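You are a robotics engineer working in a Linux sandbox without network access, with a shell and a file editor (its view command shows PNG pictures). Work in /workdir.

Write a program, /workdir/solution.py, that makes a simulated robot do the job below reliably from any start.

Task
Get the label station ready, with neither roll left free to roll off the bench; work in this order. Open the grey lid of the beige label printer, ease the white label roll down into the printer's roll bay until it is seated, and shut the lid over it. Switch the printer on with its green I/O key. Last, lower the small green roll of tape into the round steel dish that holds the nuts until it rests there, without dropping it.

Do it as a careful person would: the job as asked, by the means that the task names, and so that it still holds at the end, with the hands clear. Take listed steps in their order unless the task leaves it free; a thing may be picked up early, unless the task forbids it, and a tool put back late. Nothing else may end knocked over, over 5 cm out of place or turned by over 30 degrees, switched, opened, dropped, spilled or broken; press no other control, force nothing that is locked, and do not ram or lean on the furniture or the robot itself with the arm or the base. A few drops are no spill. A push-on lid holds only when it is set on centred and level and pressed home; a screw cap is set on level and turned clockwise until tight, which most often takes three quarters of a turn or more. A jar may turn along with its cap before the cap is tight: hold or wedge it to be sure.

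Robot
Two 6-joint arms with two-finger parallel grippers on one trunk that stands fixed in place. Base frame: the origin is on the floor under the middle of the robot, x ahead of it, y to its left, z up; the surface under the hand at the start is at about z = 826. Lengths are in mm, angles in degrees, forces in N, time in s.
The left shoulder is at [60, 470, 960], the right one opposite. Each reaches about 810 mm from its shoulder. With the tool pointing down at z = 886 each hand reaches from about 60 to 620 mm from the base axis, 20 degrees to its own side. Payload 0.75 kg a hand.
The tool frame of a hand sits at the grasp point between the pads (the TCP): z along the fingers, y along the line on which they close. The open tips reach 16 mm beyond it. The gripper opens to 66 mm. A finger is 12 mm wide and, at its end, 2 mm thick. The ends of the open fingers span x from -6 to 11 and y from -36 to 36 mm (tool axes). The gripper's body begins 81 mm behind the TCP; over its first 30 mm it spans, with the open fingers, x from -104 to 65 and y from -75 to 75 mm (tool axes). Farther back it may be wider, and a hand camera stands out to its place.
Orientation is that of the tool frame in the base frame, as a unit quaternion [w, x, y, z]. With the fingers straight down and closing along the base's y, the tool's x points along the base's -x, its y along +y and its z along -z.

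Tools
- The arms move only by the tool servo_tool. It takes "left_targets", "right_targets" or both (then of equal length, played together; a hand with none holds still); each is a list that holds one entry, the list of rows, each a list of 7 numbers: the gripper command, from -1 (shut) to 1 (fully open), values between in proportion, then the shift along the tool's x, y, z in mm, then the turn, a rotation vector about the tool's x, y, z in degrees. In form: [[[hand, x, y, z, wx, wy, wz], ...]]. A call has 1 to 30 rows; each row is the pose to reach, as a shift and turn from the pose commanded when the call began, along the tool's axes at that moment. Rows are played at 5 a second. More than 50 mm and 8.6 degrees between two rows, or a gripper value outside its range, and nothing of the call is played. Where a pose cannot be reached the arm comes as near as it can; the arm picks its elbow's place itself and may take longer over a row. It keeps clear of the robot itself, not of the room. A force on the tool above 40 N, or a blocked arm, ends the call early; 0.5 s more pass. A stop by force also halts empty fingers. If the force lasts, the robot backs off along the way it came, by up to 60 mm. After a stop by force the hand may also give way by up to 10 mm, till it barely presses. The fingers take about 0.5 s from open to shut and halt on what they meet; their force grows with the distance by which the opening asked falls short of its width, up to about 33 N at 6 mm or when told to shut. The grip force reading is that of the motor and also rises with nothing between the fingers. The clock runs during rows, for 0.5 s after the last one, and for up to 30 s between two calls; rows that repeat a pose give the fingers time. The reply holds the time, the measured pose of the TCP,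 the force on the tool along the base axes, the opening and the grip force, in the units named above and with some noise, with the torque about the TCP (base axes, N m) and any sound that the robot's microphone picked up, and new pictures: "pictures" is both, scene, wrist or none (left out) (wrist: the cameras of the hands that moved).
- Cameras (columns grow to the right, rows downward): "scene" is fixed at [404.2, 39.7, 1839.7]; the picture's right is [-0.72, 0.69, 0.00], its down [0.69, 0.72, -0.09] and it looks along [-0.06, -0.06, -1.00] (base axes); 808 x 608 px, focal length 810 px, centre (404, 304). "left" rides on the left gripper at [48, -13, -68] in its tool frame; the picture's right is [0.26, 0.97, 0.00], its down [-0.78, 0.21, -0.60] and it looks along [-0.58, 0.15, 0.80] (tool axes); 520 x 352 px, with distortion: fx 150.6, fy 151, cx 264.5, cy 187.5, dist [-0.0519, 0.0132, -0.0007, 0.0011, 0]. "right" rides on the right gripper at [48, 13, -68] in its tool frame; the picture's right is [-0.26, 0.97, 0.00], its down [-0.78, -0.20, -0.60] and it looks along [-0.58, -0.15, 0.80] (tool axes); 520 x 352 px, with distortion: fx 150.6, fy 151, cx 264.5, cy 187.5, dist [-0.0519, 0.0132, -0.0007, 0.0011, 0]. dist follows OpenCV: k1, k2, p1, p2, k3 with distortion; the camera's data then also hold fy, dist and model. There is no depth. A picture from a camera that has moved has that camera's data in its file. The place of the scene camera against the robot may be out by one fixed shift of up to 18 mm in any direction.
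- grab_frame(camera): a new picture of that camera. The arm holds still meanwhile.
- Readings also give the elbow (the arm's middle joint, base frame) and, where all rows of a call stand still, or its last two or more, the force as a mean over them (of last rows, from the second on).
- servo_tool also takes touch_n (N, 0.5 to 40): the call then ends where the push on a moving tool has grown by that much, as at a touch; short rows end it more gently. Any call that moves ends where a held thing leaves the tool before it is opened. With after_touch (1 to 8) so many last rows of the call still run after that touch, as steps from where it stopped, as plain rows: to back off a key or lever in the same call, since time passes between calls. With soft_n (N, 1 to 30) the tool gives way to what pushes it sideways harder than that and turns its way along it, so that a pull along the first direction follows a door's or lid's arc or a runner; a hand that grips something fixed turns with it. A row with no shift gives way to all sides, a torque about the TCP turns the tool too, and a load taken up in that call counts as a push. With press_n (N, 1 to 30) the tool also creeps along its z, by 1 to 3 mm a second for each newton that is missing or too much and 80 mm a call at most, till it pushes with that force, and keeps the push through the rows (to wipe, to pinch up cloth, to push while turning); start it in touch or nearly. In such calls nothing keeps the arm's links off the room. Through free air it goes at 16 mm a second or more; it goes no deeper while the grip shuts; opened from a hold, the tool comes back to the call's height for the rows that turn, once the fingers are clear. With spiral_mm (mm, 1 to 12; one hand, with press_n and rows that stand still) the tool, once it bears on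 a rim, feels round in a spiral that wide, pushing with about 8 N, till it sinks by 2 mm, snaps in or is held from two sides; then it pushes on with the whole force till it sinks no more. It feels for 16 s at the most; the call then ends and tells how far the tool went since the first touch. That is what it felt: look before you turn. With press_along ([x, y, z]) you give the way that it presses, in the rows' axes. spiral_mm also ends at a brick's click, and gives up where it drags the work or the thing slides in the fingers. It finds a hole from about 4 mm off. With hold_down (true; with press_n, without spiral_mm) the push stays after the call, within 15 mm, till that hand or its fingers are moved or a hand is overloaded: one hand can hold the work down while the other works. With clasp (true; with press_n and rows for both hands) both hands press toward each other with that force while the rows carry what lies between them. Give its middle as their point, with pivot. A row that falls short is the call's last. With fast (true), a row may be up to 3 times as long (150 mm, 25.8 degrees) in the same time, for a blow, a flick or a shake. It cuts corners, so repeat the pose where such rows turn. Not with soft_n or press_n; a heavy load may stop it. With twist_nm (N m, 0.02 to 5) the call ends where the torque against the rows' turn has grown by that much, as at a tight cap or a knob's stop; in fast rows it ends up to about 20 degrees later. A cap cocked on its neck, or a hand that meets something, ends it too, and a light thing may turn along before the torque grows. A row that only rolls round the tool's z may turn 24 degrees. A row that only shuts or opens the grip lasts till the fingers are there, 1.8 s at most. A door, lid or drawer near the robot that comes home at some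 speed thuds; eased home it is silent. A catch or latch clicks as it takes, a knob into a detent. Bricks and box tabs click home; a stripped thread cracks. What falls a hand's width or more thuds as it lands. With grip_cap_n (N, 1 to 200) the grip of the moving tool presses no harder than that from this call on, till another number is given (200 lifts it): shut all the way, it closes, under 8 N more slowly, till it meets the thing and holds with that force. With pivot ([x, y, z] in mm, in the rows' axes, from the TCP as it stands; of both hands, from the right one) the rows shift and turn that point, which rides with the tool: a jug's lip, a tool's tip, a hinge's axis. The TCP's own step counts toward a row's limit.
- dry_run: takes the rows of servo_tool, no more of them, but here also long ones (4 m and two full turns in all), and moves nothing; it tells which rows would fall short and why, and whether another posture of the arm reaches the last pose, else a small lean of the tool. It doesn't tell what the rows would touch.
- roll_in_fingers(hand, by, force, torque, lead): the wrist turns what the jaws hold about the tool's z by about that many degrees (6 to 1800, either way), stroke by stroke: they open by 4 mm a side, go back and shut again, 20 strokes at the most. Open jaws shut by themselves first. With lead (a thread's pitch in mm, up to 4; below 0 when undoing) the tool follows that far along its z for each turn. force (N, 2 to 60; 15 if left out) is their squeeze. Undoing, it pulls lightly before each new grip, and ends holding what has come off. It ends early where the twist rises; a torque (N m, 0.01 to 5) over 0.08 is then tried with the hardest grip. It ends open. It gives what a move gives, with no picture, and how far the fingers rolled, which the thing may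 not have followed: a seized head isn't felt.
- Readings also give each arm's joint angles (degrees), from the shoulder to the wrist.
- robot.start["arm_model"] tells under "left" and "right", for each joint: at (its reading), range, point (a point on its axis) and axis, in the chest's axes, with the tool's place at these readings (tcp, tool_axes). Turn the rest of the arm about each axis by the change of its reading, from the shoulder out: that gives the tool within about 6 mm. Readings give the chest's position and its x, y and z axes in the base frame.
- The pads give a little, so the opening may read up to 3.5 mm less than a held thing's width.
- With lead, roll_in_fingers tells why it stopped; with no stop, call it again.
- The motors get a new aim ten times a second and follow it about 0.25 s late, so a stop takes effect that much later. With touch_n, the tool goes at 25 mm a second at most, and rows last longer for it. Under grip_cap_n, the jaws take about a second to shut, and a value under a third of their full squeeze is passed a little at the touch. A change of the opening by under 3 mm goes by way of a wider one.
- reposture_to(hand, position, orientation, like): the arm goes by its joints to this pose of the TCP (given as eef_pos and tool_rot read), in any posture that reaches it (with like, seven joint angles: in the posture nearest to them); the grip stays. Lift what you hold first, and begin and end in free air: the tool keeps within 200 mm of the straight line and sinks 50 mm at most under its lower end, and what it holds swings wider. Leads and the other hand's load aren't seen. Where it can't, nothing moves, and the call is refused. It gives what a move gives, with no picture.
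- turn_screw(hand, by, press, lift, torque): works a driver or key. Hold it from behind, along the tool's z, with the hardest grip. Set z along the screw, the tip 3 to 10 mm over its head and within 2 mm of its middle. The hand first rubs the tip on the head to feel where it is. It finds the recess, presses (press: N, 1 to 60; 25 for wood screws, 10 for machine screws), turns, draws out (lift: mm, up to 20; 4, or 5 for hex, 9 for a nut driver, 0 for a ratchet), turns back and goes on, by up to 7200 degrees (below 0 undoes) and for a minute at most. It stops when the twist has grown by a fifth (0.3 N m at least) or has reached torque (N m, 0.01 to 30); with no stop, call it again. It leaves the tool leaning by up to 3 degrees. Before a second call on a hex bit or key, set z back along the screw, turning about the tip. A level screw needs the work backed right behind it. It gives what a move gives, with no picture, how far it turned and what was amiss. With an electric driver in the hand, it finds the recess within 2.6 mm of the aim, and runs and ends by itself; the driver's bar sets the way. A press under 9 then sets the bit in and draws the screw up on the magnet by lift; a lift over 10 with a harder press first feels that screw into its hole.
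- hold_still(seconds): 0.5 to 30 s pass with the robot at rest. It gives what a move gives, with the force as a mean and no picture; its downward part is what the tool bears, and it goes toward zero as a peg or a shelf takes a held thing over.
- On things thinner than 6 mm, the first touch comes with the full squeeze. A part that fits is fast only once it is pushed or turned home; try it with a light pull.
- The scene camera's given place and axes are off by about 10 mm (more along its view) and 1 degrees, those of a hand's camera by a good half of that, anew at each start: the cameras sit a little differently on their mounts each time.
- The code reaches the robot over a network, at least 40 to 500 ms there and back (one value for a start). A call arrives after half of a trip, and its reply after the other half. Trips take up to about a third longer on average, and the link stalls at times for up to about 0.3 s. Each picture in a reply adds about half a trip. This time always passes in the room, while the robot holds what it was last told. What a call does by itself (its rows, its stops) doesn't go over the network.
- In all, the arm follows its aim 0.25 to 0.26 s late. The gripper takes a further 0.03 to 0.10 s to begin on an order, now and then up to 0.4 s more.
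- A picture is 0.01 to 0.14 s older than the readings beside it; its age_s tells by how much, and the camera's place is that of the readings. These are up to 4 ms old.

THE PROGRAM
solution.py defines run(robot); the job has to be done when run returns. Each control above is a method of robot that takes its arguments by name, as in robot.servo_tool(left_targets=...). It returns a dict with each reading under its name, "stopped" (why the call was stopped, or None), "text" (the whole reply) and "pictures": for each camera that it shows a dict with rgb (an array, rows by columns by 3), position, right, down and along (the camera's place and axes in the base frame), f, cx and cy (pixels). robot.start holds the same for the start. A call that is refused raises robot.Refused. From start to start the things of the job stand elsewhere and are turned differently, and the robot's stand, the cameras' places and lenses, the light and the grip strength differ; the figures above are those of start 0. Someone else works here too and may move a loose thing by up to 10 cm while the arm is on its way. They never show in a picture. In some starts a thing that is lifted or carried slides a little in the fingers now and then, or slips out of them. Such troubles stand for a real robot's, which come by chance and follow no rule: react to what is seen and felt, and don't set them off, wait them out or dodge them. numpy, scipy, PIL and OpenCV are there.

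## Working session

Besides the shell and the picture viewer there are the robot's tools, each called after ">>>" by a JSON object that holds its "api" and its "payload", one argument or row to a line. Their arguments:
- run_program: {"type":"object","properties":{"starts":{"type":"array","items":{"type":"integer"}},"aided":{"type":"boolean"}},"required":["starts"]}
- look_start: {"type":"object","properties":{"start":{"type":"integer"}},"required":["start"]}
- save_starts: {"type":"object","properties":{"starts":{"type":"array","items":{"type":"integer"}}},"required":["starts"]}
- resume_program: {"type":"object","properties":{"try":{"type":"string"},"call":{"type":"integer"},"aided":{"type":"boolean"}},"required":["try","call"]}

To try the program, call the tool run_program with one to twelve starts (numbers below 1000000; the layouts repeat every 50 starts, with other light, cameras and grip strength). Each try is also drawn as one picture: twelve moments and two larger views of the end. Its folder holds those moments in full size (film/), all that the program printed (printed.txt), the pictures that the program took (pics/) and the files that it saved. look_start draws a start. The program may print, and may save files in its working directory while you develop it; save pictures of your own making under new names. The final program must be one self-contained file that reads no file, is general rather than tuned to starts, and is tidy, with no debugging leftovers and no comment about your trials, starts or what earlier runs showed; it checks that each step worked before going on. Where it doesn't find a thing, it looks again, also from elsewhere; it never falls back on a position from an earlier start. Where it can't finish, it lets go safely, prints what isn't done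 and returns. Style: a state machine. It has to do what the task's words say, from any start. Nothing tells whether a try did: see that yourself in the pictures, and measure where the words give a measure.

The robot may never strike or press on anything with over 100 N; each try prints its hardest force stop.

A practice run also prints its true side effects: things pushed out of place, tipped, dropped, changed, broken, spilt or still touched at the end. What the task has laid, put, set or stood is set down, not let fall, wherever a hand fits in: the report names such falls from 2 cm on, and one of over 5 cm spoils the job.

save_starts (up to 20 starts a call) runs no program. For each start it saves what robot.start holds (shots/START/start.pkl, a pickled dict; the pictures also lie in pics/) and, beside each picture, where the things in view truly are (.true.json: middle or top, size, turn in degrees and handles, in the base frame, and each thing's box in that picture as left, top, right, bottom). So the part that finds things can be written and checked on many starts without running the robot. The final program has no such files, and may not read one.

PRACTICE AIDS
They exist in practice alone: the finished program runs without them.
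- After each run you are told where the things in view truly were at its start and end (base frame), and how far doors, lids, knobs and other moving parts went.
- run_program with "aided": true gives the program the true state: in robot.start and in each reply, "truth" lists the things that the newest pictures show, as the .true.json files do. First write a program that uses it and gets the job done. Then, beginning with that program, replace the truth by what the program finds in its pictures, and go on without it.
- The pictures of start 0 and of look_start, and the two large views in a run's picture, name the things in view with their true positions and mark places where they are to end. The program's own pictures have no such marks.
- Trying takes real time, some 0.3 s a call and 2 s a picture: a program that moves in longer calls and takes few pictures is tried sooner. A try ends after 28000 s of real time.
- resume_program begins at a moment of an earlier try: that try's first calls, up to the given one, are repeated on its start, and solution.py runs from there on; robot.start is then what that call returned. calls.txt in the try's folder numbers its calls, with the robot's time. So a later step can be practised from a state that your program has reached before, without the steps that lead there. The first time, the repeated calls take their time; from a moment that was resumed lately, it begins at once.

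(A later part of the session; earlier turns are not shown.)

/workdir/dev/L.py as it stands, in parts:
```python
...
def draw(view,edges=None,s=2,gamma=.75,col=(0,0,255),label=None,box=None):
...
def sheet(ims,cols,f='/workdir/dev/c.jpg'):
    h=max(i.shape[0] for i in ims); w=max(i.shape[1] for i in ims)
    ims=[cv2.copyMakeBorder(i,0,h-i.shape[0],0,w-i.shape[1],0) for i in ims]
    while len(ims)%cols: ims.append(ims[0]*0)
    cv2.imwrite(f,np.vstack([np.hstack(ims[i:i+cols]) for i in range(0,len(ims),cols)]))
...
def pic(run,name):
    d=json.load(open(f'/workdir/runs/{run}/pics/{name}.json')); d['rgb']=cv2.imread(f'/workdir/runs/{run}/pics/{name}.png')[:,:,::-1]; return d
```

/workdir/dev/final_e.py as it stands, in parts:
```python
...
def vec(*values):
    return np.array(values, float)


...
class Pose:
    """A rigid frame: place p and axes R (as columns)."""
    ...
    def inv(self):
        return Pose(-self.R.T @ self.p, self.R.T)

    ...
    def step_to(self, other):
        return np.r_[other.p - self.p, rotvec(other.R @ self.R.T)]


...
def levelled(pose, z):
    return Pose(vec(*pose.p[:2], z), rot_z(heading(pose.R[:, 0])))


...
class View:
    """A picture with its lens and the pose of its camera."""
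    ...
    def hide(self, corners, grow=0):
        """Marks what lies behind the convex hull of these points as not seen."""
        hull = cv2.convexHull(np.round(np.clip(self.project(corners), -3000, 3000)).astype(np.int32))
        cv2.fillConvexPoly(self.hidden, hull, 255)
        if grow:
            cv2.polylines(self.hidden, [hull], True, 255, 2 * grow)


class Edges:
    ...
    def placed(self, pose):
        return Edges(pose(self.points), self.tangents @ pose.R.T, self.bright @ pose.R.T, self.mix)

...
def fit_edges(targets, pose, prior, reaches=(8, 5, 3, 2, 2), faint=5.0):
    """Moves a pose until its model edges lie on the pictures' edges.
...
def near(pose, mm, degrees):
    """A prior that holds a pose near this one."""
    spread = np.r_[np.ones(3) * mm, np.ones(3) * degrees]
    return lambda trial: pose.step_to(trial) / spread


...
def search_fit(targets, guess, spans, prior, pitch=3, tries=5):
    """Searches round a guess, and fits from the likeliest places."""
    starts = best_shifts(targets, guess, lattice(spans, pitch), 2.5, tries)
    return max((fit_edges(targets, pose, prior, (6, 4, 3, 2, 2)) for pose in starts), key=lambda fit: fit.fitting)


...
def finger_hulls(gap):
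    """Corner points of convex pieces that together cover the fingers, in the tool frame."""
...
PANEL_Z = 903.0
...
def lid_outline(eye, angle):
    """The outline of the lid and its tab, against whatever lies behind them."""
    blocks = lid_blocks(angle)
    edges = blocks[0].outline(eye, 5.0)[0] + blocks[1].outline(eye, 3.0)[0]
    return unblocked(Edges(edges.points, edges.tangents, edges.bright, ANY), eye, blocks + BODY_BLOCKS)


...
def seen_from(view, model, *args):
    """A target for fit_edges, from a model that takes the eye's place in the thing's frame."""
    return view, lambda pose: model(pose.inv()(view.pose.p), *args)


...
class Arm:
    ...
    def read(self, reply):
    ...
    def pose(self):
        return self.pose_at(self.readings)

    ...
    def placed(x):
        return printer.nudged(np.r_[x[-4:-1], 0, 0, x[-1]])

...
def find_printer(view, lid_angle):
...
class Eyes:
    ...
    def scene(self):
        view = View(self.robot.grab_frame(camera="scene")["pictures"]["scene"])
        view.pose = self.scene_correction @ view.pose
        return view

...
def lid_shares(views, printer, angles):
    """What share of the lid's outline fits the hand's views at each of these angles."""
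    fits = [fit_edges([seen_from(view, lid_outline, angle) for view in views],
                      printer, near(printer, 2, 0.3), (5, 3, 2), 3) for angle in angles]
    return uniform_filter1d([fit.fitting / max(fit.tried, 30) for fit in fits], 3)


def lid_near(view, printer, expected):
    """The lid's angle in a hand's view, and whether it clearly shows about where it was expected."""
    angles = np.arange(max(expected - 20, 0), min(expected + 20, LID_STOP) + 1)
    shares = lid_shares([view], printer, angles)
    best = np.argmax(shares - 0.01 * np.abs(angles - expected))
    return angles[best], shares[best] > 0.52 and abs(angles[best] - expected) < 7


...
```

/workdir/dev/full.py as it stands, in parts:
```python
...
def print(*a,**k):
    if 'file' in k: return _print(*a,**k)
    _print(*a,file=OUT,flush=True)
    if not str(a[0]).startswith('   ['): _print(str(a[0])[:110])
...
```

```bash
cd /workdir && cat runs/051_start4017/pics/059_left.json; echo; python - <<'E'
exec(open('dev/L.py').read())
run='051_start4017'
P0=levelled(find_printer(View(pic(run,'007_scene')),0),PANEL_Z)
def wv(n,gap=25):
    v=View(pic(run,n))
    cam=Pose(vec(48,-13,-68),Rotation.from_matrix(np.array([[0.26,0.97,0],[-.78,.21,-.6],[-.58,.15,.8]]).T).as_matrix())
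    t=v.pose@cam.inv()
    for h in finger_hulls(gap): v.hide(t(h),3)
    return v
v1,v2=wv('059_left'),wv('061_left')
f=search_fit([seen_from(v1,printer_edges,0)],P0,(30,30,30),near(P0,30,6),3,8); print(f.fitting,f.tried,P0.step_to(f.pose))
f=search_fit([seen_from(v1,printer_edges,0)],f.pose,(6,6,6),near(f.pose,30,6),2,8); print(f.fitting,f.tried,P0.step_to(f.pose))
P=f.pose
ang=np.arange(0,21)
print(lid_shares([v1],P,ang)); print(lid_shares([v2],P,ang)); print(lid_near(v1,P,0),lid_near(v2,P,0))
for a in (0,6,12,18):
    ff=fit_edges([seen_from(v2,lid_outline,a)],P,near(P,2,.3),(5,3,2),3); print(a,ff.fitting,ff.tried)
ims=[draw(v,[lid_outline(P.inv()(v.pose.p),0).placed(P),lid_outline(P.inv()(v.pose.p),12).placed(P)],1.5) for v in (v1,v2)]
sheet(ims,2)
E
```

```text
{"position": [261.4, 218.3, 962.5], "right": [0.2358, -0.2179, 0.9471], "down": [-0.9713, -0.0834, 0.2227], "along": [0.0305, -0.9724, -0.2312], "f": 150.6, "cx": 264.5, "cy": 187.5, "fy": 151.0, "dist": [-0.0519, 0.0132, -0.0007, 0.0011, 0], "model": "radial", "age_s": 0.029}
98 119 [-28.38   0.4    3.93  -1.53   2.5    1.41]
98 119 [-28.38   0.4    3.93  -1.54   2.51   1.41]
[0.51 0.46 0.4  0.35 0.31 0.29 0.3  0.28 0.3  0.3  0.34 0.34 0.37 0.41 0.4  0.34 0.28 0.3  0.32 0.32 0.3 ]
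[0.73 0.63 0.5  0.4  0.35 0.32 0.38 0.38 0.39 0.39 0.4  0.47 0.54 0.61 0.5  0.46 0.4  0.41 0.36 0.33 0.34]
(np.int64(0), np.False_) (np.int64(0), np.True_)
0 55 65
6 20 52
12 46 72
18 33 98
```

View /workdir/dev/c.jpg

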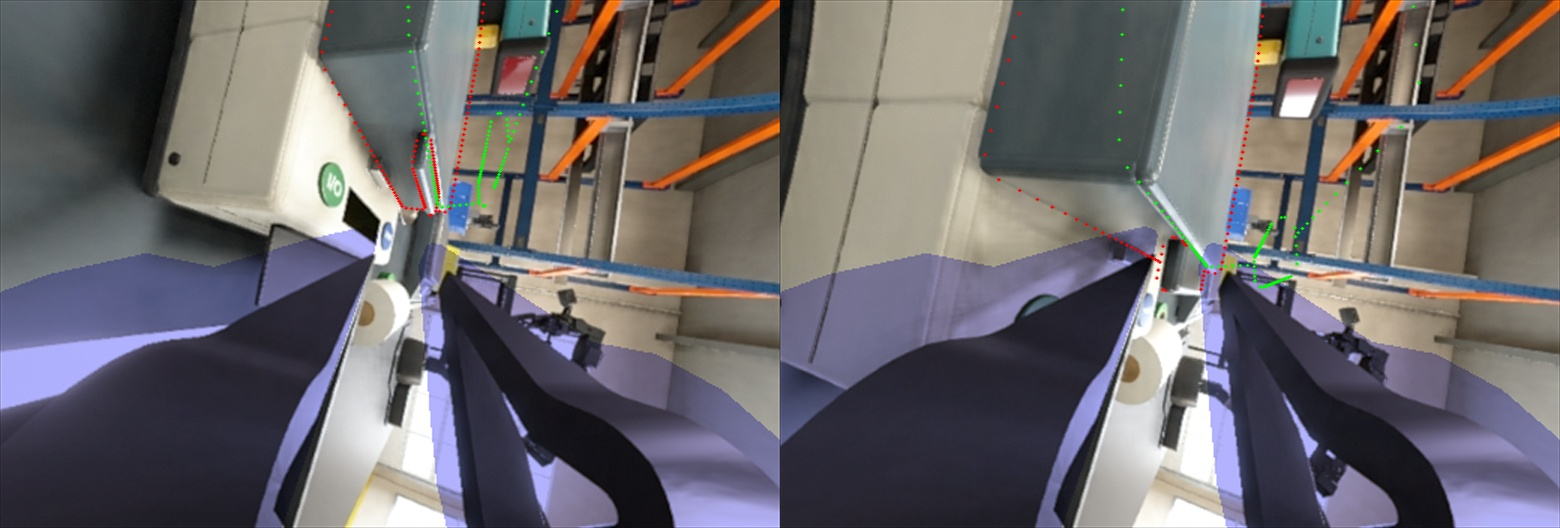

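>>> {"api": "run_program", "payload": {
  "starts": [4026,4027,4028,4029,4030,4031,4032,4033,4034,4035,4036,4037]
}}

```text
start 4026: the program ran to its end; ended at 393 s after 165 calls; force stops 0; side effects: none; picture: runs/052_start4026/film.png
truly, at the start (base frame, mm): printer lid middle [407.0, 95.0, 928.0], turned to -0.0 degrees (shut 0.0, open 105.0); label roll middle [285.0, -171.0, 864.0], turned 18.0 degrees; printer power key middle [305.0, 135.0, 901.0], slid to -0.0 (shut 0.0, open 2.0); insulating tape middle [264.0, -280.0, 835.0], turned -111.0 degrees; parts dish top [440.0, -110.0, 840.0], turned -90.0 degrees; print key middle [305.0, 55.0, 901.0], slid to -0.0 (shut 0.0, open 2.0); nut middle [410.0, -122.0, 844.0], turned 25.0 degrees; nut middle [438.0, -113.0, 844.0], turned 2.0 degrees; nut middle [432.0, -80.0, 844.0], turned -21.0 degrees; nut middle [444.0, -141.0, 844.0], turned -90.0 degrees; steel parts dish middle [440.0, -110.0, 847.0], turned -90.0 degrees; nut middle [466.0, -126.0, 844.0], turned -67.0 degrees; nut middle [470.0, -99.0, 844.0], turned -44.0 degrees; label printer middle [367.0, 95.0, 864.0], turned -90.0 degrees; label printer plug middle [535.0, 263.0, 906.0], turned 0.0 degrees; barcode scanner middle [588.0, -40.0, 922.0], turned -90.0 degrees
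truly, at the end (base frame, mm): printer lid middle [407.0, 95.0, 928.0], turned to -0.0 degrees (shut 0.0, open 105.0); printer's roll bay top [408.0, 95.0, 838.0], turned -90.0 degrees; printer power key middle [305.0, 135.0, 901.0], slid to -0.0 (shut 0.0, open 2.0); insulating tape middle [442.0, -109.0, 857.0], turned -112.0 degrees; parts dish top [440.0, -110.0, 840.0], turned -90.0 degrees; scale power key middle [272.0, -560.0, 869.0], slid to -0.0 (shut 0.0, open 2.0); tare key middle [272.0, -600.0, 869.0], slid to -0.0 (shut 0.0, open 2.0); parts scale middle [375.0, -485.0, 863.0], turned -90.0 degrees
truly, parts that move: printer lid turns from 0 (shut) to 105 (open) degrees: -0 at the start, -0 to 93.4 on the way, -0 at the end; printer power key slides from 0 (shut) to 2 (open) mm: -0 at the start, -0 to 1.5 on the way, -0 at the end; print key slides from 0 (shut) to 2 (open) mm: -0 at the start, -0 to -0 on the way, -0 at the end; scale power key slides from 0 (shut) to 2 (open) mm: -0 at the start, -0 to -0 on the way, -0 at the end; tare key slides from 0 (shut) to 2 (open) mm: -0 at the start, -0 to -0 on the way, -0 at the end; left bench drawer slides from 0 (shut) to 360 (open) mm: 0 at the start, 0 to 0 on the way, 0 at the end; scanner trigger slides from 0 (shut) to 4 (open) mm: -0 at the start, -0 to -0 on the way, -0 at the end; right bench drawer slides from 0 (shut) to 360 (open) mm: 0 at the start, 0 to 0 on the way, 0 at the end
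The label station is ready.

start 4027: the program ran to its end; ended at 458 s after 199 calls; force stops 0; side effects: none; picture: runs/052_start4027/film.png
truly, at the start (base frame, mm): printer lid middle [407.0, 45.0, 928.0], turned to -0.0 degrees (shut 0.0, open 105.0); label roll middle [280.0, -85.0, 864.0], turned 118.0 degrees; printer power key middle [305.0, 85.0, 901.0], slid to -0.0 (shut 0.0, open 2.0); insulating tape middle [254.0, -281.0, 835.0], turned 32.0 degrees; parts dish top [440.0, -160.0, 840.0], turned -90.0 degrees; print key middle [305.0, 5.0, 901.0], slid to -0.0 (shut 0.0, open 2.0); nut middle [410.0, -172.0, 844.0], turned 25.0 degrees; nut middle [432.0, -130.0, 844.0], turned -21.0 degrees; nut middle [438.0, -163.0, 844.0], turned 2.0 degrees; label printer middle [367.0, 45.0, 864.0], turned -90.0 degrees; steel parts dish middle [440.0, -160.0, 847.0], turned -90.0 degrees; nut middle [444.0, -191.0, 844.0], turned -90.0 degrees; nut middle [466.0, -176.0, 844.0], turned -67.0 degrees; nut middle [470.0, -149.0, 844.0], turned -44.0 degrees; barcode scanner middle [588.0, -90.0, 922.0], turned -90.0 degrees; label printer plug middle [535.0, 213.0, 906.0], turned 0.0 degrees
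truly, at the end (base frame, mm): printer lid middle [407.0, 45.0, 928.0], turned to -0.0 degrees (shut 0.0, open 105.0); printer's roll bay top [407.0, 45.0, 838.0], turned -90.0 degrees; printer power key middle [305.0, 85.0, 901.0], slid to -0.0 (shut 0.0, open 2.0); insulating tape middle [441.0, -159.0, 857.0], turned 47.0 degrees; parts dish top [440.0, -160.0, 840.0], turned -90.0 degrees; scale power key middle [272.0, -610.0, 869.0], slid to -0.0 (shut 0.0, open 2.0); tare key middle [272.0, -650.0, 869.0], slid to -0.0 (shut 0.0, open 2.0); parts scale middle [375.0, -535.0, 863.0], turned -90.0 degrees
truly, parts that move: printer lid turns from 0 (shut) to 105 (open) degrees: -0 at the start, -0 to 96 on the way, -0 at the end; printer power key slides from 0 (shut) to 2 (open) mm: -0 at the start, -0 to 1.5 on the way, -0 at the end; print key slides from 0 (shut) to 2 (open) mm: -0 at the start, -0 to -0 on the way, -0 at the end; scale power key slides from 0 (shut) to 2 (open) mm: -0 at the start, -0 to -0 on the way, -0 at the end; tare key slides from 0 (shut) to 2 (open) mm: -0 at the start, -0 to -0 on the way, -0 at the end; scanner trigger slides from 0 (shut) to 4 (open) mm: -0 at the start, -0 to -0 on the way, -0 at the end; left bench drawer slides from 0 (shut) to 360 (open) mm: 0 at the start, 0 to 0 on the way, 0 at the end
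A thing is not where it was; looking again.
The label station is ready.

start 4028: the program ran to its end; ended at 360 s after 159 calls; force stops 0; side effects: none; picture: runs/052_start4028/film.png
truly, at the start (base frame, mm): printer lid middle [457.0, 145.0, 928.0], turned to -0.0 degrees (shut 0.0, open 105.0); label roll middle [294.0, -147.0, 864.0], turned 8.0 degrees; printer power key middle [355.0, 185.0, 901.0], slid to -0.0 (shut 0.0, open 2.0); insulating tape middle [419.0, -218.0, 835.0], turned 129.0 degrees; parts dish top [490.0, -60.0, 840.0], turned -90.0 degrees; print key middle [355.0, 105.0, 901.0], slid to -0.0 (shut 0.0, open 2.0); label printer middle [417.0, 145.0, 864.0], turned -90.0 degrees; nut middle [460.0, -72.0, 844.0], turned 25.0 degrees; nut middle [488.0, -63.0, 844.0], turned 2.0 degrees; nut middle [494.0, -91.0, 844.0], turned -90.0 degrees; nut middle [482.0, -30.0, 844.0], turned -21.0 degrees; steel parts dish middle [490.0, -60.0, 847.0], turned -90.0 degrees; nut middle [516.0, -76.0, 844.0], turned -67.0 degrees; nut middle [520.0, -49.0, 844.0], turned -44.0 degrees
truly, at the end (base frame, mm): printer lid middle [457.0, 145.0, 928.0], turned to -0.0 degrees (shut 0.0, open 105.0); printer power key middle [355.0, 185.0, 901.0], slid to -0.0 (shut 0.0, open 2.0); insulating tape middle [491.0, -58.0, 857.0], turned 128.0 degrees; parts dish top [490.0, -60.0, 840.0], turned -90.0 degrees; scale power key middle [322.0, -510.0, 869.0], slid to -0.0 (shut 0.0, open 2.0); tare key middle [322.0, -550.0, 869.0], slid to -0.0 (shut 0.0, open 2.0); parts scale middle [425.0, -435.0, 863.0], turned -90.0 degrees
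truly, parts that move: printer lid turns from 0 (shut) to 105 (open) degrees: -0 at the start, -0 to 93.9 on the way, -0 at the end; printer power key slides from 0 (shut) to 2 (open) mm: -0 at the start, -0 to 1.5 on the way, -0 at the end; print key slides from 0 (shut) to 2 (open) mm: -0 at the start, -0 to -0 on the way, -0 at the end; scale power key slides from 0 (shut) to 2 (open) mm: -0 at the start, -0 to -0 on the way, -0 at the end; tare key slides from 0 (shut) to 2 (open) mm: -0 at the start, -0 to -0 on the way, -0 at the end; scanner trigger slides from 0 (shut) to 4 (open) mm: -0 at the start, -0 to -0 on the way, -0 at the end; left bench drawer slides from 0 (shut) to 360 (open) mm: 0 at the start, 0 to 0 on the way, 0 at the end; right bench drawer slides from 0 (shut) to 360 (open) mm: 0 at the start, 0 to 0 on the way, 0 at the end
The label station is ready.

start 4029: the program ran to its end; ended at 492 s after 181 calls; force stops 0; side effects: none; picture: runs/052_start4029/film.png
truly, at the start (base frame, mm): printer lid middle [457.0, 145.0, 928.0], turned to -0.0 degrees (shut 0.0, open 105.0); label roll middle [336.0, 16.0, 864.0], turned 25.0 degrees; printer power key middle [355.0, 185.0, 901.0], slid to -0.0 (shut 0.0, open 2.0); insulating tape middle [383.0, -181.0, 835.0], turned 1.0 degrees; parts dish top [490.0, -60.0, 840.0], turned -90.0 degrees; print key middle [355.0, 105.0, 901.0], slid to -0.0 (shut 0.0, open 2.0); label printer middle [417.0, 145.0, 864.0], turned -90.0 degrees; nut middle [460.0, -72.0, 844.0], turned 25.0 degrees; nut middle [488.0, -63.0, 844.0], turned 2.0 degrees; nut middle [482.0, -30.0, 844.0], turned -21.0 degrees; nut middle [494.0, -91.0, 844.0], turned -90.0 degrees; steel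 parts dish middle [490.0, -60.0, 847.0], turned -90.0 degrees; nut middle [516.0, -76.0, 844.0], turned -67.0 degrees; label printer plug middle [585.0, 313.0, 906.0], turned 0.0 degrees; nut middle [520.0, -49.0, 844.0], turned -44.0 degrees; label printer cord middle [559.0, 237.0, 836.0]
truly, at the end (base frame, mm): printer lid middle [457.0, 145.0, 928.0], turned to -0.0 degrees (shut 0.0, open 105.0); printer power key middle [355.0, 185.0, 901.0], slid to -0.0 (shut 0.0, open 2.0); insulating tape middle [490.0, -58.0, 857.0], turned -2.0 degrees; parts dish top [490.0, -60.0, 840.0], turned -90.0 degrees; scale power key middle [322.0, -510.0, 869.0], slid to -0.0 (shut 0.0, open 2.0); tare key middle [322.0, -550.0, 869.0], slid to -0.0 (shut 0.0, open 2.0); parts scale middle [425.0, -435.0, 863.0], turned -90.0 degrees
truly, parts that move: printer lid turns from 0 (shut) to 105 (open) degrees: -0 at the start, -0 to 95.8 on the way, -0 at the end; printer power key slides from 0 (shut) to 2 (open) mm: -0 at the start, -0 to 1.5 on the way, -0 at the end; print key slides from 0 (shut) to 2 (open) mm: -0 at the start, -0 to -0 on the way, -0 at the end; scale power key slides from 0 (shut) to 2 (open) mm: -0 at the start, -0 to -0 on the way, -0 at the end; tare key slides from 0 (shut) to 2 (open) mm: -0 at the start, -0 to -0 on the way, -0 at the end; scanner trigger slides from 0 (shut) to 4 (open) mm: -0 at the start, -0 to -0 on the way, -0 at the end; left bench drawer slides from 0 (shut) to 360 (open) mm: 0 at the start, 0 to 0 on the way, 0 at the end
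A thing is not where it was; looking again.
The label station is ready.

start 4030: the program ran to its end; ended at 341 s after 138 calls; force stops 0; side effects: none; picture: runs/052_start4030/film.png
truly, at the start (base frame, mm): printer lid middle [457.0, 145.0, 928.0], turned to -0.0 degrees (shut 0.0, open 105.0); label roll middle [344.0, -148.0, 864.0], turned -60.0 degrees; printer's roll bay top [458.0, 145.0, 838.0], turned -90.0 degrees; printer power key middle [355.0, 185.0, 901.0], slid to -0.0 (shut 0.0, open 2.0); insulating tape middle [536.0, -215.0, 835.0], turned 129.0 degrees; parts dish top [490.0, -60.0, 840.0], turned -90.0 degrees; print key middle [355.0, 105.0, 901.0], slid to -0.0 (shut 0.0, open 2.0); scale power key middle [322.0, -510.0, 869.0], slid to -0.0 (shut 0.0, open 2.0); tare key middle [322.0, -550.0, 869.0], slid to -0.0 (shut 0.0, open 2.0); parts scale middle [425.0, -435.0, 863.0], turned -90.0 degrees; label printer middle [417.0, 145.0, 864.0], turned -90.0 degrees; nut middle [482.0, -30.0, 844.0], turned -21.0 degrees; nut middle [460.0, -72.0, 844.0], turned 25.0 degrees; nut middle [488.0, -63.0, 844.0], turned 2.0 degrees; steel parts dish middle [490.0, -60.0, 847.0], turned -90.0 degrees; nut middle [520.0, -49.0, 844.0], turned -44.0 degrees
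truly, at the end (base frame, mm): printer lid middle [457.0, 145.0, 928.0], turned to -0.0 degrees (shut 0.0, open 105.0); printer's roll bay top [457.0, 145.0, 838.0], turned -90.0 degrees; printer power key middle [355.0, 185.0, 901.0], slid to -0.0 (shut 0.0, open 2.0); insulating tape middle [493.0, -60.0, 857.0], turned 123.0 degrees; parts dish top [490.0, -60.0, 840.0], turned -90.0 degrees; scale power key middle [322.0, -510.0, 869.0], slid to -0.0 (shut 0.0, open 2.0); tare key middle [322.0, -550.0, 869.0], slid to -0.0 (shut 0.0, open 2.0); parts scale middle [425.0, -435.0, 863.0], turned -90.0 degrees
truly, parts that move: printer lid turns from 0 (shut) to 105 (open) degrees: -0 at the start, -0 to 93 on the way, -0 at the end; printer power key slides from 0 (shut) to 2 (open) mm: -0 at the start, -0 to 1.5 on the way, -0 at the end; print key slides from 0 (shut) to 2 (open) mm: -0 at the start, -0 to -0 on the way, -0 at the end; scale power key slides from 0 (shut) to 2 (open) mm: -0 at the start, -0 to -0 on the way, -0 at the end; tare key slides from 0 (shut) to 2 (open) mm: -0 at the start, -0 to -0 on the way, -0 at the end; scanner trigger slides from 0 (shut) to 4 (open) mm: -0 at the start, -0 to -0 on the way, -0 at the end; left bench drawer slides from 0 (shut) to 360 (open) mm: 0 at the start, 0 to 0 on the way, 0 at the end
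The label station is ready.

start 4031: the program ran to its end; ended at 360 s after 154 calls; force stops 0; side effects: none; picture: runs/052_start4031/film.png
truly, at the start (base frame, mm): printer lid middle [407.0, 95.0, 928.0], turned to -0.0 degrees (shut 0.0, open 105.0); label roll middle [275.0, -134.0, 864.0], turned -65.0 degrees; printer power key middle [305.0, 135.0, 901.0], slid to -0.0 (shut 0.0, open 2.0); insulating tape middle [301.0, -264.0, 835.0], turned 6.0 degrees; parts dish top [440.0, -110.0, 840.0], turned -90.0 degrees; print key middle [305.0, 55.0, 901.0], slid to -0.0 (shut 0.0, open 2.0); label printer middle [367.0, 95.0, 864.0], turned -90.0 degrees; nut middle [410.0, -122.0, 844.0], turned 25.0 degrees; nut middle [432.0, -80.0, 844.0], turned -21.0 degrees; nut middle [438.0, -113.0, 844.0], turned 2.0 degrees; nut middle [444.0, -141.0, 844.0], turned -90.0 degrees; steel parts dish middle [440.0, -110.0, 847.0], turned -90.0 degrees; nut middle [466.0, -126.0, 844.0], turned -67.0 degrees; nut middle [470.0, -99.0, 844.0], turned -44.0 degrees; label printer plug middle [535.0, 263.0, 906.0], turned 0.0 degrees; barcode scanner middle [588.0, -40.0, 922.0], turned -90.0 degrees
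truly, at the end (base frame, mm): printer lid middle [407.0, 95.0, 928.0], turned to -0.0 degrees (shut 0.0, open 105.0); printer's roll bay top [408.0, 95.0, 838.0], turned -90.0 degrees; printer power key middle [305.0, 135.0, 901.0], slid to -0.0 (shut 0.0, open 2.0); insulating tape middle [441.0, -110.0, 857.0], turned 6.0 degrees; parts dish top [440.0, -110.0, 840.0], turned -90.0 degrees; scale power key middle [272.0, -560.0, 869.0], slid to -0.0 (shut 0.0, open 2.0); tare key middle [272.0, -600.0, 869.0], slid to -0.0 (shut 0.0, open 2.0); parts scale middle [375.0, -485.0, 863.0], turned -90.0 degrees
truly, parts that move: printer lid turns from 0 (shut) to 105 (open) degrees: -0 at the start, -0 to 92.9 on the way, -0 at the end; printer power key slides from 0 (shut) to 2 (open) mm: -0 at the start, -0 to 1.5 on the way, -0 at the end; print key slides from 0 (shut) to 2 (open) mm: -0 at the start, -0 to -0 on the way, -0 at the end; scale power key slides from 0 (shut) to 2 (open) mm: -0 at the start, -0 to -0 on the way, -0 at the end; tare key slides from 0 (shut) to 2 (open) mm: -0 at the start, -0 to -0 on the way, -0 at the end; scanner trigger slides from 0 (shut) to 4 (open) mm: -0 at the start, -0 to -0 on the way, -0 at the end; left bench drawer slides from 0 (shut) to 360 (open) mm: 0 at the start, 0 to 0 on the way, 0 at the end
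A thing is not where it was; looking again.
The label station is ready.

start 4032: the program ran to its end; ended at 371 s after 165 calls; force stops 0; side effects: none; picture: runs/052_start4032/film.png
truly, at the start (base frame, mm): printer lid middle [457.0, 145.0, 928.0], turned to -0.0 degrees (shut 0.0, open 105.0); label roll middle [290.0, -19.0, 864.0], turned -77.0 degrees; printer power key middle [355.0, 185.0, 901.0], slid to -0.0 (shut 0.0, open 2.0); insulating tape middle [366.0, -196.0, 835.0], turned -88.0 degrees; parts dish top [490.0, -60.0, 840.0], turned -90.0 degrees; print key middle [355.0, 105.0, 901.0], slid to -0.0 (shut 0.0, open 2.0); label printer middle [417.0, 145.0, 864.0], turned -90.0 degrees; nut middle [460.0, -72.0, 844.0], turned 25.0 degrees; nut middle [488.0, -63.0, 844.0], turned 2.0 degrees; nut middle [482.0, -30.0, 844.0], turned -21.0 degrees; nut middle [494.0, -91.0, 844.0], turned -90.0 degrees; steel parts dish middle [490.0, -60.0, 847.0], turned -90.0 degrees; label printer plug middle [585.0, 313.0, 906.0], turned 0.0 degrees; nut middle [516.0, -76.0, 844.0], turned -67.0 degrees; nut middle [520.0, -49.0, 844.0], turned -44.0 degrees; label printer cord middle [559.0, 237.0, 836.0]
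truly, at the end (base frame, mm): printer lid middle [457.0, 145.0, 928.0], turned to -0.0 degrees (shut 0.0, open 105.0); printer power key middle [355.0, 185.0, 901.0], slid to -0.0 (shut 0.0, open 2.0); insulating tape middle [492.0, -59.0, 857.0], turned -91.0 degrees; parts dish top [490.0, -60.0, 840.0], turned -90.0 degrees; scale power key middle [322.0, -510.0, 869.0], slid to -0.0 (shut 0.0, open 2.0); tare key middle [322.0, -550.0, 869.0], slid to -0.0 (shut 0.0, open 2.0); parts scale middle [425.0, -435.0, 863.0], turned -90.0 degrees
truly, parts that move: printer lid turns from 0 (shut) to 105 (open) degrees: -0 at the start, -0 to 93.5 on the way, -0 at the end; printer power key slides from 0 (shut) to 2 (open) mm: -0 at the start, -0 to 1.5 on the way, -0 at the end; print key slides from 0 (shut) to 2 (open) mm: -0 at the start, -0 to -0 on the way, -0 at the end; scale power key slides from 0 (shut) to 2 (open) mm: -0 at the start, -0 to -0 on the way, -0 at the end; tare key slides from 0 (shut) to 2 (open) mm: -0 at the start, -0 to -0 on the way, -0 at the end; scanner trigger slides from 0 (shut) to 4 (open) mm: -0 at the start, -0 to -0 on the way, -0 at the end; left bench drawer slides from 0 (shut) to 360 (open) mm: 0 at the start, 0 to 0 on the way, 0 at the end; come key slides from 0 (shut) to 2 (open) mm: -0 at the start, -0 to -0 on the way, -0 at the end
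The label station is ready.

start 4033: the program ran to its end; ended at 326 s after 135 calls; force stops 0; side effects: none; picture: runs/052_start4033/film.png
truly, at the start (base frame, mm): printer lid middle [457.0, 145.0, 928.0], turned to -0.0 degrees (shut 0.0, open 105.0); label roll middle [303.0, -76.0, 864.0], turned 103.0 degrees; printer power key middle [355.0, 185.0, 901.0], slid to -0.0 (shut 0.0, open 2.0); insulating tape middle [280.0, -193.0, 835.0], turned -83.0 degrees; parts dish top [490.0, -60.0, 840.0], turned -90.0 degrees; print key middle [355.0, 105.0, 901.0], slid to -0.0 (shut 0.0, open 2.0); label printer middle [417.0, 145.0, 864.0], turned -90.0 degrees; nut middle [460.0, -72.0, 844.0], turned 25.0 degrees; nut middle [488.0, -63.0, 844.0], turned 2.0 degrees; nut middle [494.0, -91.0, 844.0], turned -90.0 degrees; nut middle [482.0, -30.0, 844.0], turned -21.0 degrees; steel parts dish middle [490.0, -60.0, 847.0], turned -90.0 degrees; nut middle [516.0, -76.0, 844.0], turned -67.0 degrees; nut middle [520.0, -49.0, 844.0], turned -44.0 degrees
truly, at the end (base frame, mm): printer lid middle [457.0, 145.0, 928.0], turned to -0.0 degrees (shut 0.0, open 105.0); printer power key middle [355.0, 185.0, 901.0], slid to -0.0 (shut 0.0, open 2.0); insulating tape middle [492.0, -60.0, 857.0], turned -73.0 degrees; parts dish top [490.0, -60.0, 840.0], turned -90.0 degrees; scale power key middle [322.0, -510.0, 869.0], slid to -0.0 (shut 0.0, open 2.0); tare key middle [322.0, -550.0, 869.0], slid to -0.0 (shut 0.0, open 2.0); parts scale middle [425.0, -435.0, 863.0], turned -90.0 degrees
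truly, parts that move: printer lid turns from 0 (shut) to 105 (open) degrees: -0 at the start, -0 to 94.4 on the way, -0 at the end; printer power key slides from 0 (shut) to 2 (open) mm: -0 at the start, -0 to 1.5 on the way, -0 at the end; print key slides from 0 (shut) to 2 (open) mm: -0 at the start, -0 to -0 on the way, -0 at the end; scale power key slides from 0 (shut) to 2 (open) mm: -0 at the start, -0 to -0 on the way, -0 at the end; tare key slides from 0 (shut) to 2 (open) mm: -0 at the start, -0 to -0 on the way, -0 at the end; scanner trigger slides from 0 (shut) to 4 (open) mm: -0 at the start, -0 to -0 on the way, -0 at the end; left bench drawer slides from 0 (shut) to 360 (open) mm: 0 at the start, 0 to 0 on the way, 0 at the end
The label station is ready.

start 4034: the program ran to its end; ended at 372 s after 163 calls; force stops 0; side effects: none; picture: runs/052_start4034/film.png
truly, at the start (base frame, mm): printer lid middle [457.0, 45.0, 928.0], turned to -0.0 degrees (shut 0.0, open 105.0); label roll middle [289.0, -114.0, 864.0], turned 11.0 degrees; printer power key middle [355.0, 85.0, 901.0], slid to -0.0 (shut 0.0, open 2.0); insulating tape middle [290.0, -332.0, 835.0], turned -9.0 degrees; parts dish top [490.0, -160.0, 840.0], turned -90.0 degrees; print key middle [355.0, 5.0, 901.0], slid to -0.0 (shut 0.0, open 2.0); nut middle [460.0, -172.0, 844.0], turned 25.0 degrees; label printer middle [417.0, 45.0, 864.0], turned -90.0 degrees; nut middle [482.0, -130.0, 844.0], turned -21.0 degrees; nut middle [488.0, -163.0, 844.0], turned 2.0 degrees; steel parts dish middle [490.0, -160.0, 847.0], turned -90.0 degrees; nut middle [494.0, -191.0, 844.0], turned -90.0 degrees; nut middle [516.0, -176.0, 844.0], turned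 -67.0 degrees; nut middle [520.0, -149.0, 844.0], turned -44.0 degrees
truly, at the end (base frame, mm): printer lid middle [457.0, 45.0, 928.0], turned to -0.0 degrees (shut 0.0, open 105.0); printer's roll bay top [458.0, 45.0, 838.0], turned -90.0 degrees; printer power key middle [355.0, 85.0, 901.0], slid to -0.0 (shut 0.0, open 2.0); insulating tape middle [491.0, -160.0, 857.0], turned -7.0 degrees; parts dish top [490.0, -160.0, 840.0], turned -90.0 degrees; scale power key middle [322.0, -610.0, 869.0], slid to -0.0 (shut 0.0, open 2.0); tare key middle [322.0, -650.0, 869.0], slid to -0.0 (shut 0.0, open 2.0); parts scale middle [425.0, -535.0, 863.0], turned -90.0 degrees
truly, parts that move: printer lid turns from 0 (shut) to 105 (open) degrees: -0 at the start, -0 to 93.4 on the way, -0 at the end; printer power key slides from 0 (shut) to 2 (open) mm: -0 at the start, -0 to 1.5 on the way, -0 at the end; print key slides from 0 (shut) to 2 (open) mm: -0 at the start, -0 to -0 on the way, -0 at the end; scale power key slides from 0 (shut) to 2 (open) mm: -0 at the start, -0 to -0 on the way, -0 at the end; tare key slides from 0 (shut) to 2 (open) mm: -0 at the start, -0 to -0 on the way, -0 at the end; scanner trigger slides from 0 (shut) to 4 (open) mm: -0 at the start, -0 to -0 on the way, -0 at the end; left bench drawer slides from 0 (shut) to 360 (open) mm: 0 at the start, 0 to 0 on the way, 0 at the end; right bench drawer slides from 0 (shut) to 360 (open) mm: 0 at the start, 0 to 0 on the way, 0 at the end
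The label station is ready.

start 4035: the program ran to its end; ended at 352 s after 154 calls; force stops 0; side effects: none; picture: runs/052_start4035/film.png
truly, at the start (base frame, mm): printer lid middle [457.0, 95.0, 928.0], turned to -0.0 degrees (shut 0.0, open 105.0); label roll middle [297.0, -185.0, 864.0], turned -33.0 degrees; printer power key middle [355.0, 135.0, 901.0], slid to -0.0 (shut 0.0, open 2.0); insulating tape middle [413.0, -274.0, 835.0], turned 25.0 degrees; parts dish top [490.0, -110.0, 840.0], turned -90.0 degrees; print key middle [355.0, 55.0, 901.0], slid to -0.0 (shut 0.0, open 2.0); nut middle [460.0, -122.0, 844.0], turned 25.0 degrees; nut middle [494.0, -141.0, 844.0], turned -90.0 degrees; nut middle [488.0, -113.0, 844.0], turned 2.0 degrees; nut middle [482.0, -80.0, 844.0], turned -21.0 degrees; steel parts dish middle [490.0, -110.0, 847.0], turned -90.0 degrees; nut middle [516.0, -126.0, 844.0], turned -67.0 degrees; nut middle [520.0, -99.0, 844.0], turned -44.0 degrees; label printer middle [417.0, 95.0, 864.0], turned -90.0 degrees; barcode scanner middle [638.0, -40.0, 922.0], turned -90.0 degrees; label printer plug middle [585.0, 263.0, 906.0], turned 0.0 degrees
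truly, at the end (base frame, mm): printer lid middle [457.0, 95.0, 928.0], turned to -0.0 degrees (shut 0.0, open 105.0); printer's roll bay top [458.0, 95.0, 838.0], turned -90.0 degrees; printer power key middle [355.0, 135.0, 901.0], slid to -0.0 (shut 0.0, open 2.0); insulating tape middle [489.0, -111.0, 857.0], turned 39.0 degrees; parts dish top [490.0, -110.0, 840.0], turned -90.0 degrees; scale power key middle [322.0, -560.0, 869.0], slid to -0.0 (shut 0.0, open 2.0); tare key middle [322.0, -600.0, 869.0], slid to -0.0 (shut 0.0, open 2.0); parts scale middle [425.0, -485.0, 863.0], turned -90.0 degrees
truly, parts that move: printer lid turns from 0 (shut) to 105 (open) degrees: -0 at the start, -0 to 94 on the way, -0 at the end; printer power key slides from 0 (shut) to 2 (open) mm: -0 at the start, -0 to 1.5 on the way, -0 at the end; print key slides from 0 (shut) to 2 (open) mm: -0 at the start, -0 to -0 on the way, -0 at the end; scale power key slides from 0 (shut) to 2 (open) mm: -0 at the start, -0 to -0 on the way, -0 at the end; tare key slides from 0 (shut) to 2 (open) mm: -0 at the start, -0 to -0 on the way, -0 at the end; scanner trigger slides from 0 (shut) to 4 (open) mm: -0 at the start, -0 to -0 on the way, -0 at the end; left bench drawer slides from 0 (shut) to 360 (open) mm: 0 at the start, 0 to 0 on the way, 0 at the end; right bench drawer slides from 0 (shut) to 360 (open) mm: 0 at the start, 0 to 0 on the way, 0 at the end
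The label station is ready.

start 4036: the program ran to its end; ended at 359 s after 173 calls; force stops 0; side effects: none; picture: runs/052_start4036/film.png
truly, at the start (base frame, mm): printer lid middle [457.0, 95.0, 928.0], turned to -0.0 degrees (shut 0.0, open 105.0); label roll middle [352.0, -27.0, 864.0], turned 170.0 degrees; printer power key middle [355.0, 135.0, 901.0], slid to -0.0 (shut 0.0, open 2.0); insulating tape middle [353.0, -165.0, 835.0], turned -152.0 degrees; parts dish top [490.0, -110.0, 840.0], turned -90.0 degrees; print key middle [355.0, 55.0, 901.0], slid to -0.0 (shut 0.0, open 2.0); label printer middle [417.0, 95.0, 864.0], turned -90.0 degrees; nut middle [460.0, -122.0, 844.0], turned 25.0 degrees; nut middle [482.0, -80.0, 844.0], turned -21.0 degrees; nut middle [488.0, -113.0, 844.0], turned 2.0 degrees; nut middle [494.0, -141.0, 844.0], turned -90.0 degrees; steel parts dish middle [490.0, -110.0, 847.0], turned -90.0 degrees; nut middle [516.0, -126.0, 844.0], turned -67.0 degrees; nut middle [520.0, -99.0, 844.0], turned -44.0 degrees; label printer plug middle [585.0, 263.0, 906.0], turned 0.0 degrees; label printer cord middle [559.0, 187.0, 836.0]
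truly, at the end (base frame, mm): printer lid middle [457.0, 95.0, 928.0], turned to -0.0 degrees (shut 0.0, open 105.0); printer's roll bay top [457.0, 95.0, 838.0], turned -90.0 degrees; printer power key middle [355.0, 135.0, 901.0], slid to -0.0 (shut 0.0, open 2.0); insulating tape middle [492.0, -110.0, 857.0], turned -153.0 degrees; parts dish top [490.0, -110.0, 840.0], turned -90.0 degrees; scale power key middle [322.0, -560.0, 869.0], slid to -0.0 (shut 0.0, open 2.0); tare key middle [322.0, -600.0, 869.0], slid to -0.0 (shut 0.0, open 2.0); parts scale middle [425.0, -485.0, 863.0], turned -90.0 degrees
truly, parts that move: printer lid turns from 0 (shut) to 105 (open) degrees: -0 at the start, -0 to 93.5 on the way, -0 at the end; printer power key slides from 0 (shut) to 2 (open) mm: -0 at the start, -0 to 1.5 on the way, -0 at the end; print key slides from 0 (shut) to 2 (open) mm: -0 at the start, -0 to -0 on the way, -0 at the end; scale power key slides from 0 (shut) to 2 (open) mm: -0 at the start, -0 to -0 on the way, -0 at the end; tare key slides from 0 (shut) to 2 (open) mm: -0 at the start, -0 to -0 on the way, -0 at the end; left bench drawer slides from 0 (shut) to 360 (open) mm: 0 at the start, 0 to 0 on the way, 0 at the end; scanner trigger slides from 0 (shut) to 4 (open) mm: -0 at the start, -0 to -0 on the way, -0 at the end
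A thing is not where it was; looking again.
The label station is ready.

start 4037: the program ran to its end; ended at 380 s after 143 calls; force stops 0; side effects: none; picture: runs/052_start4037/film.png
truly, at the start (base frame, mm): printer lid middle [457.0, 145.0, 928.0], turned to -0.0 degrees (shut 0.0, open 105.0); label roll middle [303.0, -173.0, 864.0], turned 122.0 degrees; printer power key middle [355.0, 185.0, 901.0], slid to -0.0 (shut 0.0, open 2.0); insulating tape middle [474.0, -222.0, 835.0], turned -173.0 degrees; parts dish top [490.0, -60.0, 840.0], turned -90.0 degrees; print key middle [355.0, 105.0, 901.0], slid to -0.0 (shut 0.0, open 2.0); label printer middle [417.0, 145.0, 864.0], turned -90.0 degrees; nut middle [460.0, -72.0, 844.0], turned 25.0 degrees; nut middle [488.0, -63.0, 844.0], turned 2.0 degrees; nut middle [494.0, -91.0, 844.0], turned -90.0 degrees; nut middle [482.0, -30.0, 844.0], turned -21.0 degrees; steel parts dish middle [490.0, -60.0, 847.0], turned -90.0 degrees; nut middle [516.0, -76.0, 844.0], turned -67.0 degrees; nut middle [520.0, -49.0, 844.0], turned -44.0 degrees; barcode scanner middle [638.0, 10.0, 922.0], turned -90.0 degrees
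truly, at the end (base frame, mm): printer lid middle [457.0, 145.0, 928.0], turned to -0.0 degrees (shut 0.0, open 105.0); printer power key middle [355.0, 185.0, 901.0], slid to -0.0 (shut 0.0, open 2.0); insulating tape middle [491.0, -59.0, 857.0], turned -144.0 degrees; parts dish top [490.0, -60.0, 840.0], turned -90.0 degrees; scale power key middle [322.0, -510.0, 869.0], slid to -0.0 (shut 0.0, open 2.0); tare key middle [322.0, -550.0, 869.0], slid to -0.0 (shut 0.0, open 2.0); parts scale middle [425.0, -435.0, 863.0], turned -90.0 degrees
truly, parts that move: printer lid turns from 0 (shut) to 105 (open) degrees: -0 at the start, -0 to 93.2 on the way, -0 at the end; printer power key slides from 0 (shut) to 2 (open) mm: -0 at the start, -0 to 1.5 on the way, -0 at the end; print key slides from 0 (shut) to 2 (open) mm: -0 at the start, -0 to -0 on the way, -0 at the end; scale power key slides from 0 (shut) to 2 (open) mm: -0 at the start, -0 to -0 on the way, -0 at the end; tare key slides from 0 (shut) to 2 (open) mm: -0 at the start, -0 to -0 on the way, -0 at the end; scanner trigger slides from 0 (shut) to 4 (open) mm: -0 at the start, -0 to -0 on the way, -0 at the end; left bench drawer slides from 0 (shut) to 360 (open) mm: 0 at the start, 0 to 0 on the way, 0 at the end
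The label station is ready.
```

```bash
cd /workdir && python dev/ends.py 052
```

```text
(no output)
```

View /workdir/dev/c.jpg

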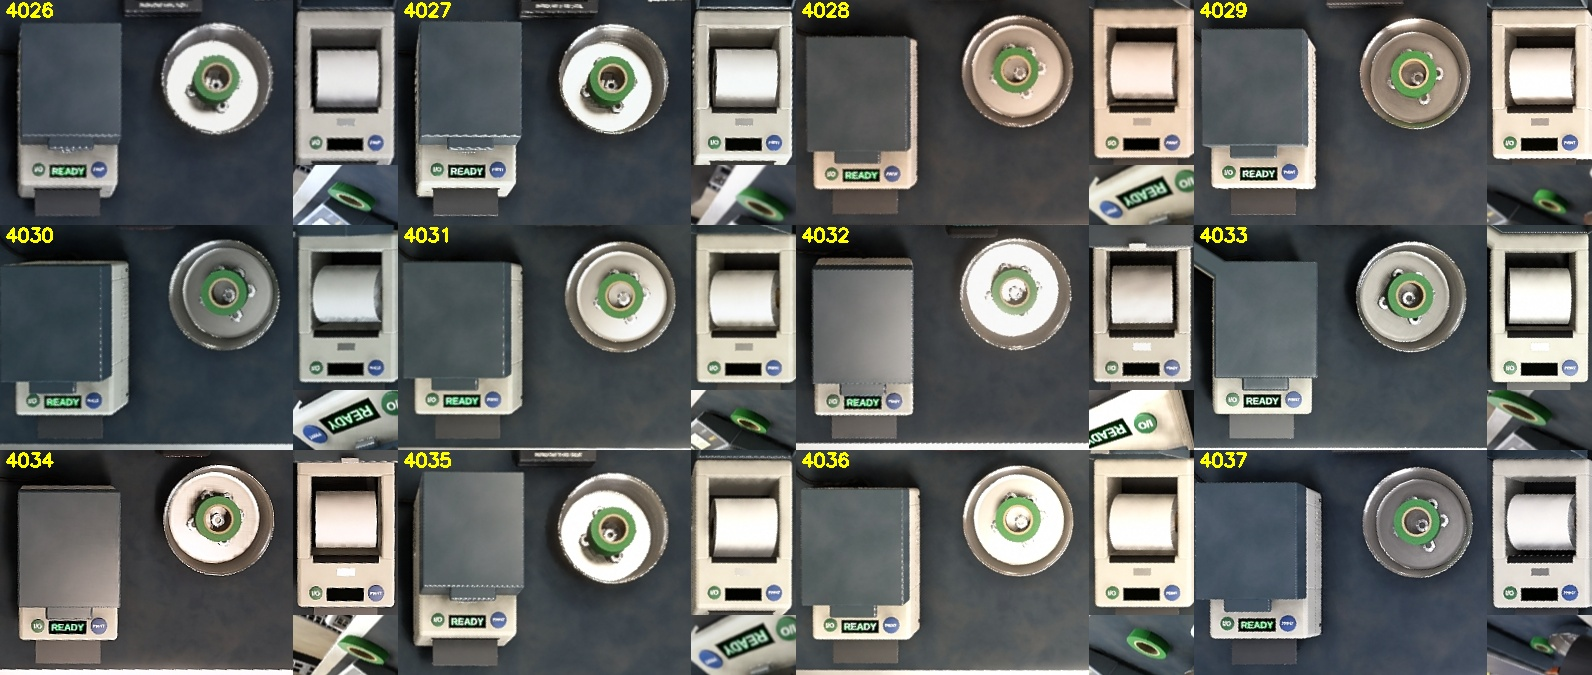

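```bash
cd /workdir && cmp solution.py dev/final_e.py && ls runs/052_start4033/pics | grep scene.png && python - <<'E'
import cv2,glob,numpy as np
f=sorted(glob.glob('runs/052_start4033/pics/*scene.png'))
cv2.imwrite('dev/c.jpg',np.hstack([(255*(cv2.imread(x)/255.)**.7).astype(np.uint8) for x in (f[1],f[-1])]))
E
```

```text
000_scene.png
007_scene.png
045_scene.png
046_scene.png
069_scene.png
101_scene.png
122_scene.png
135_scene.png
160_scene.png
```

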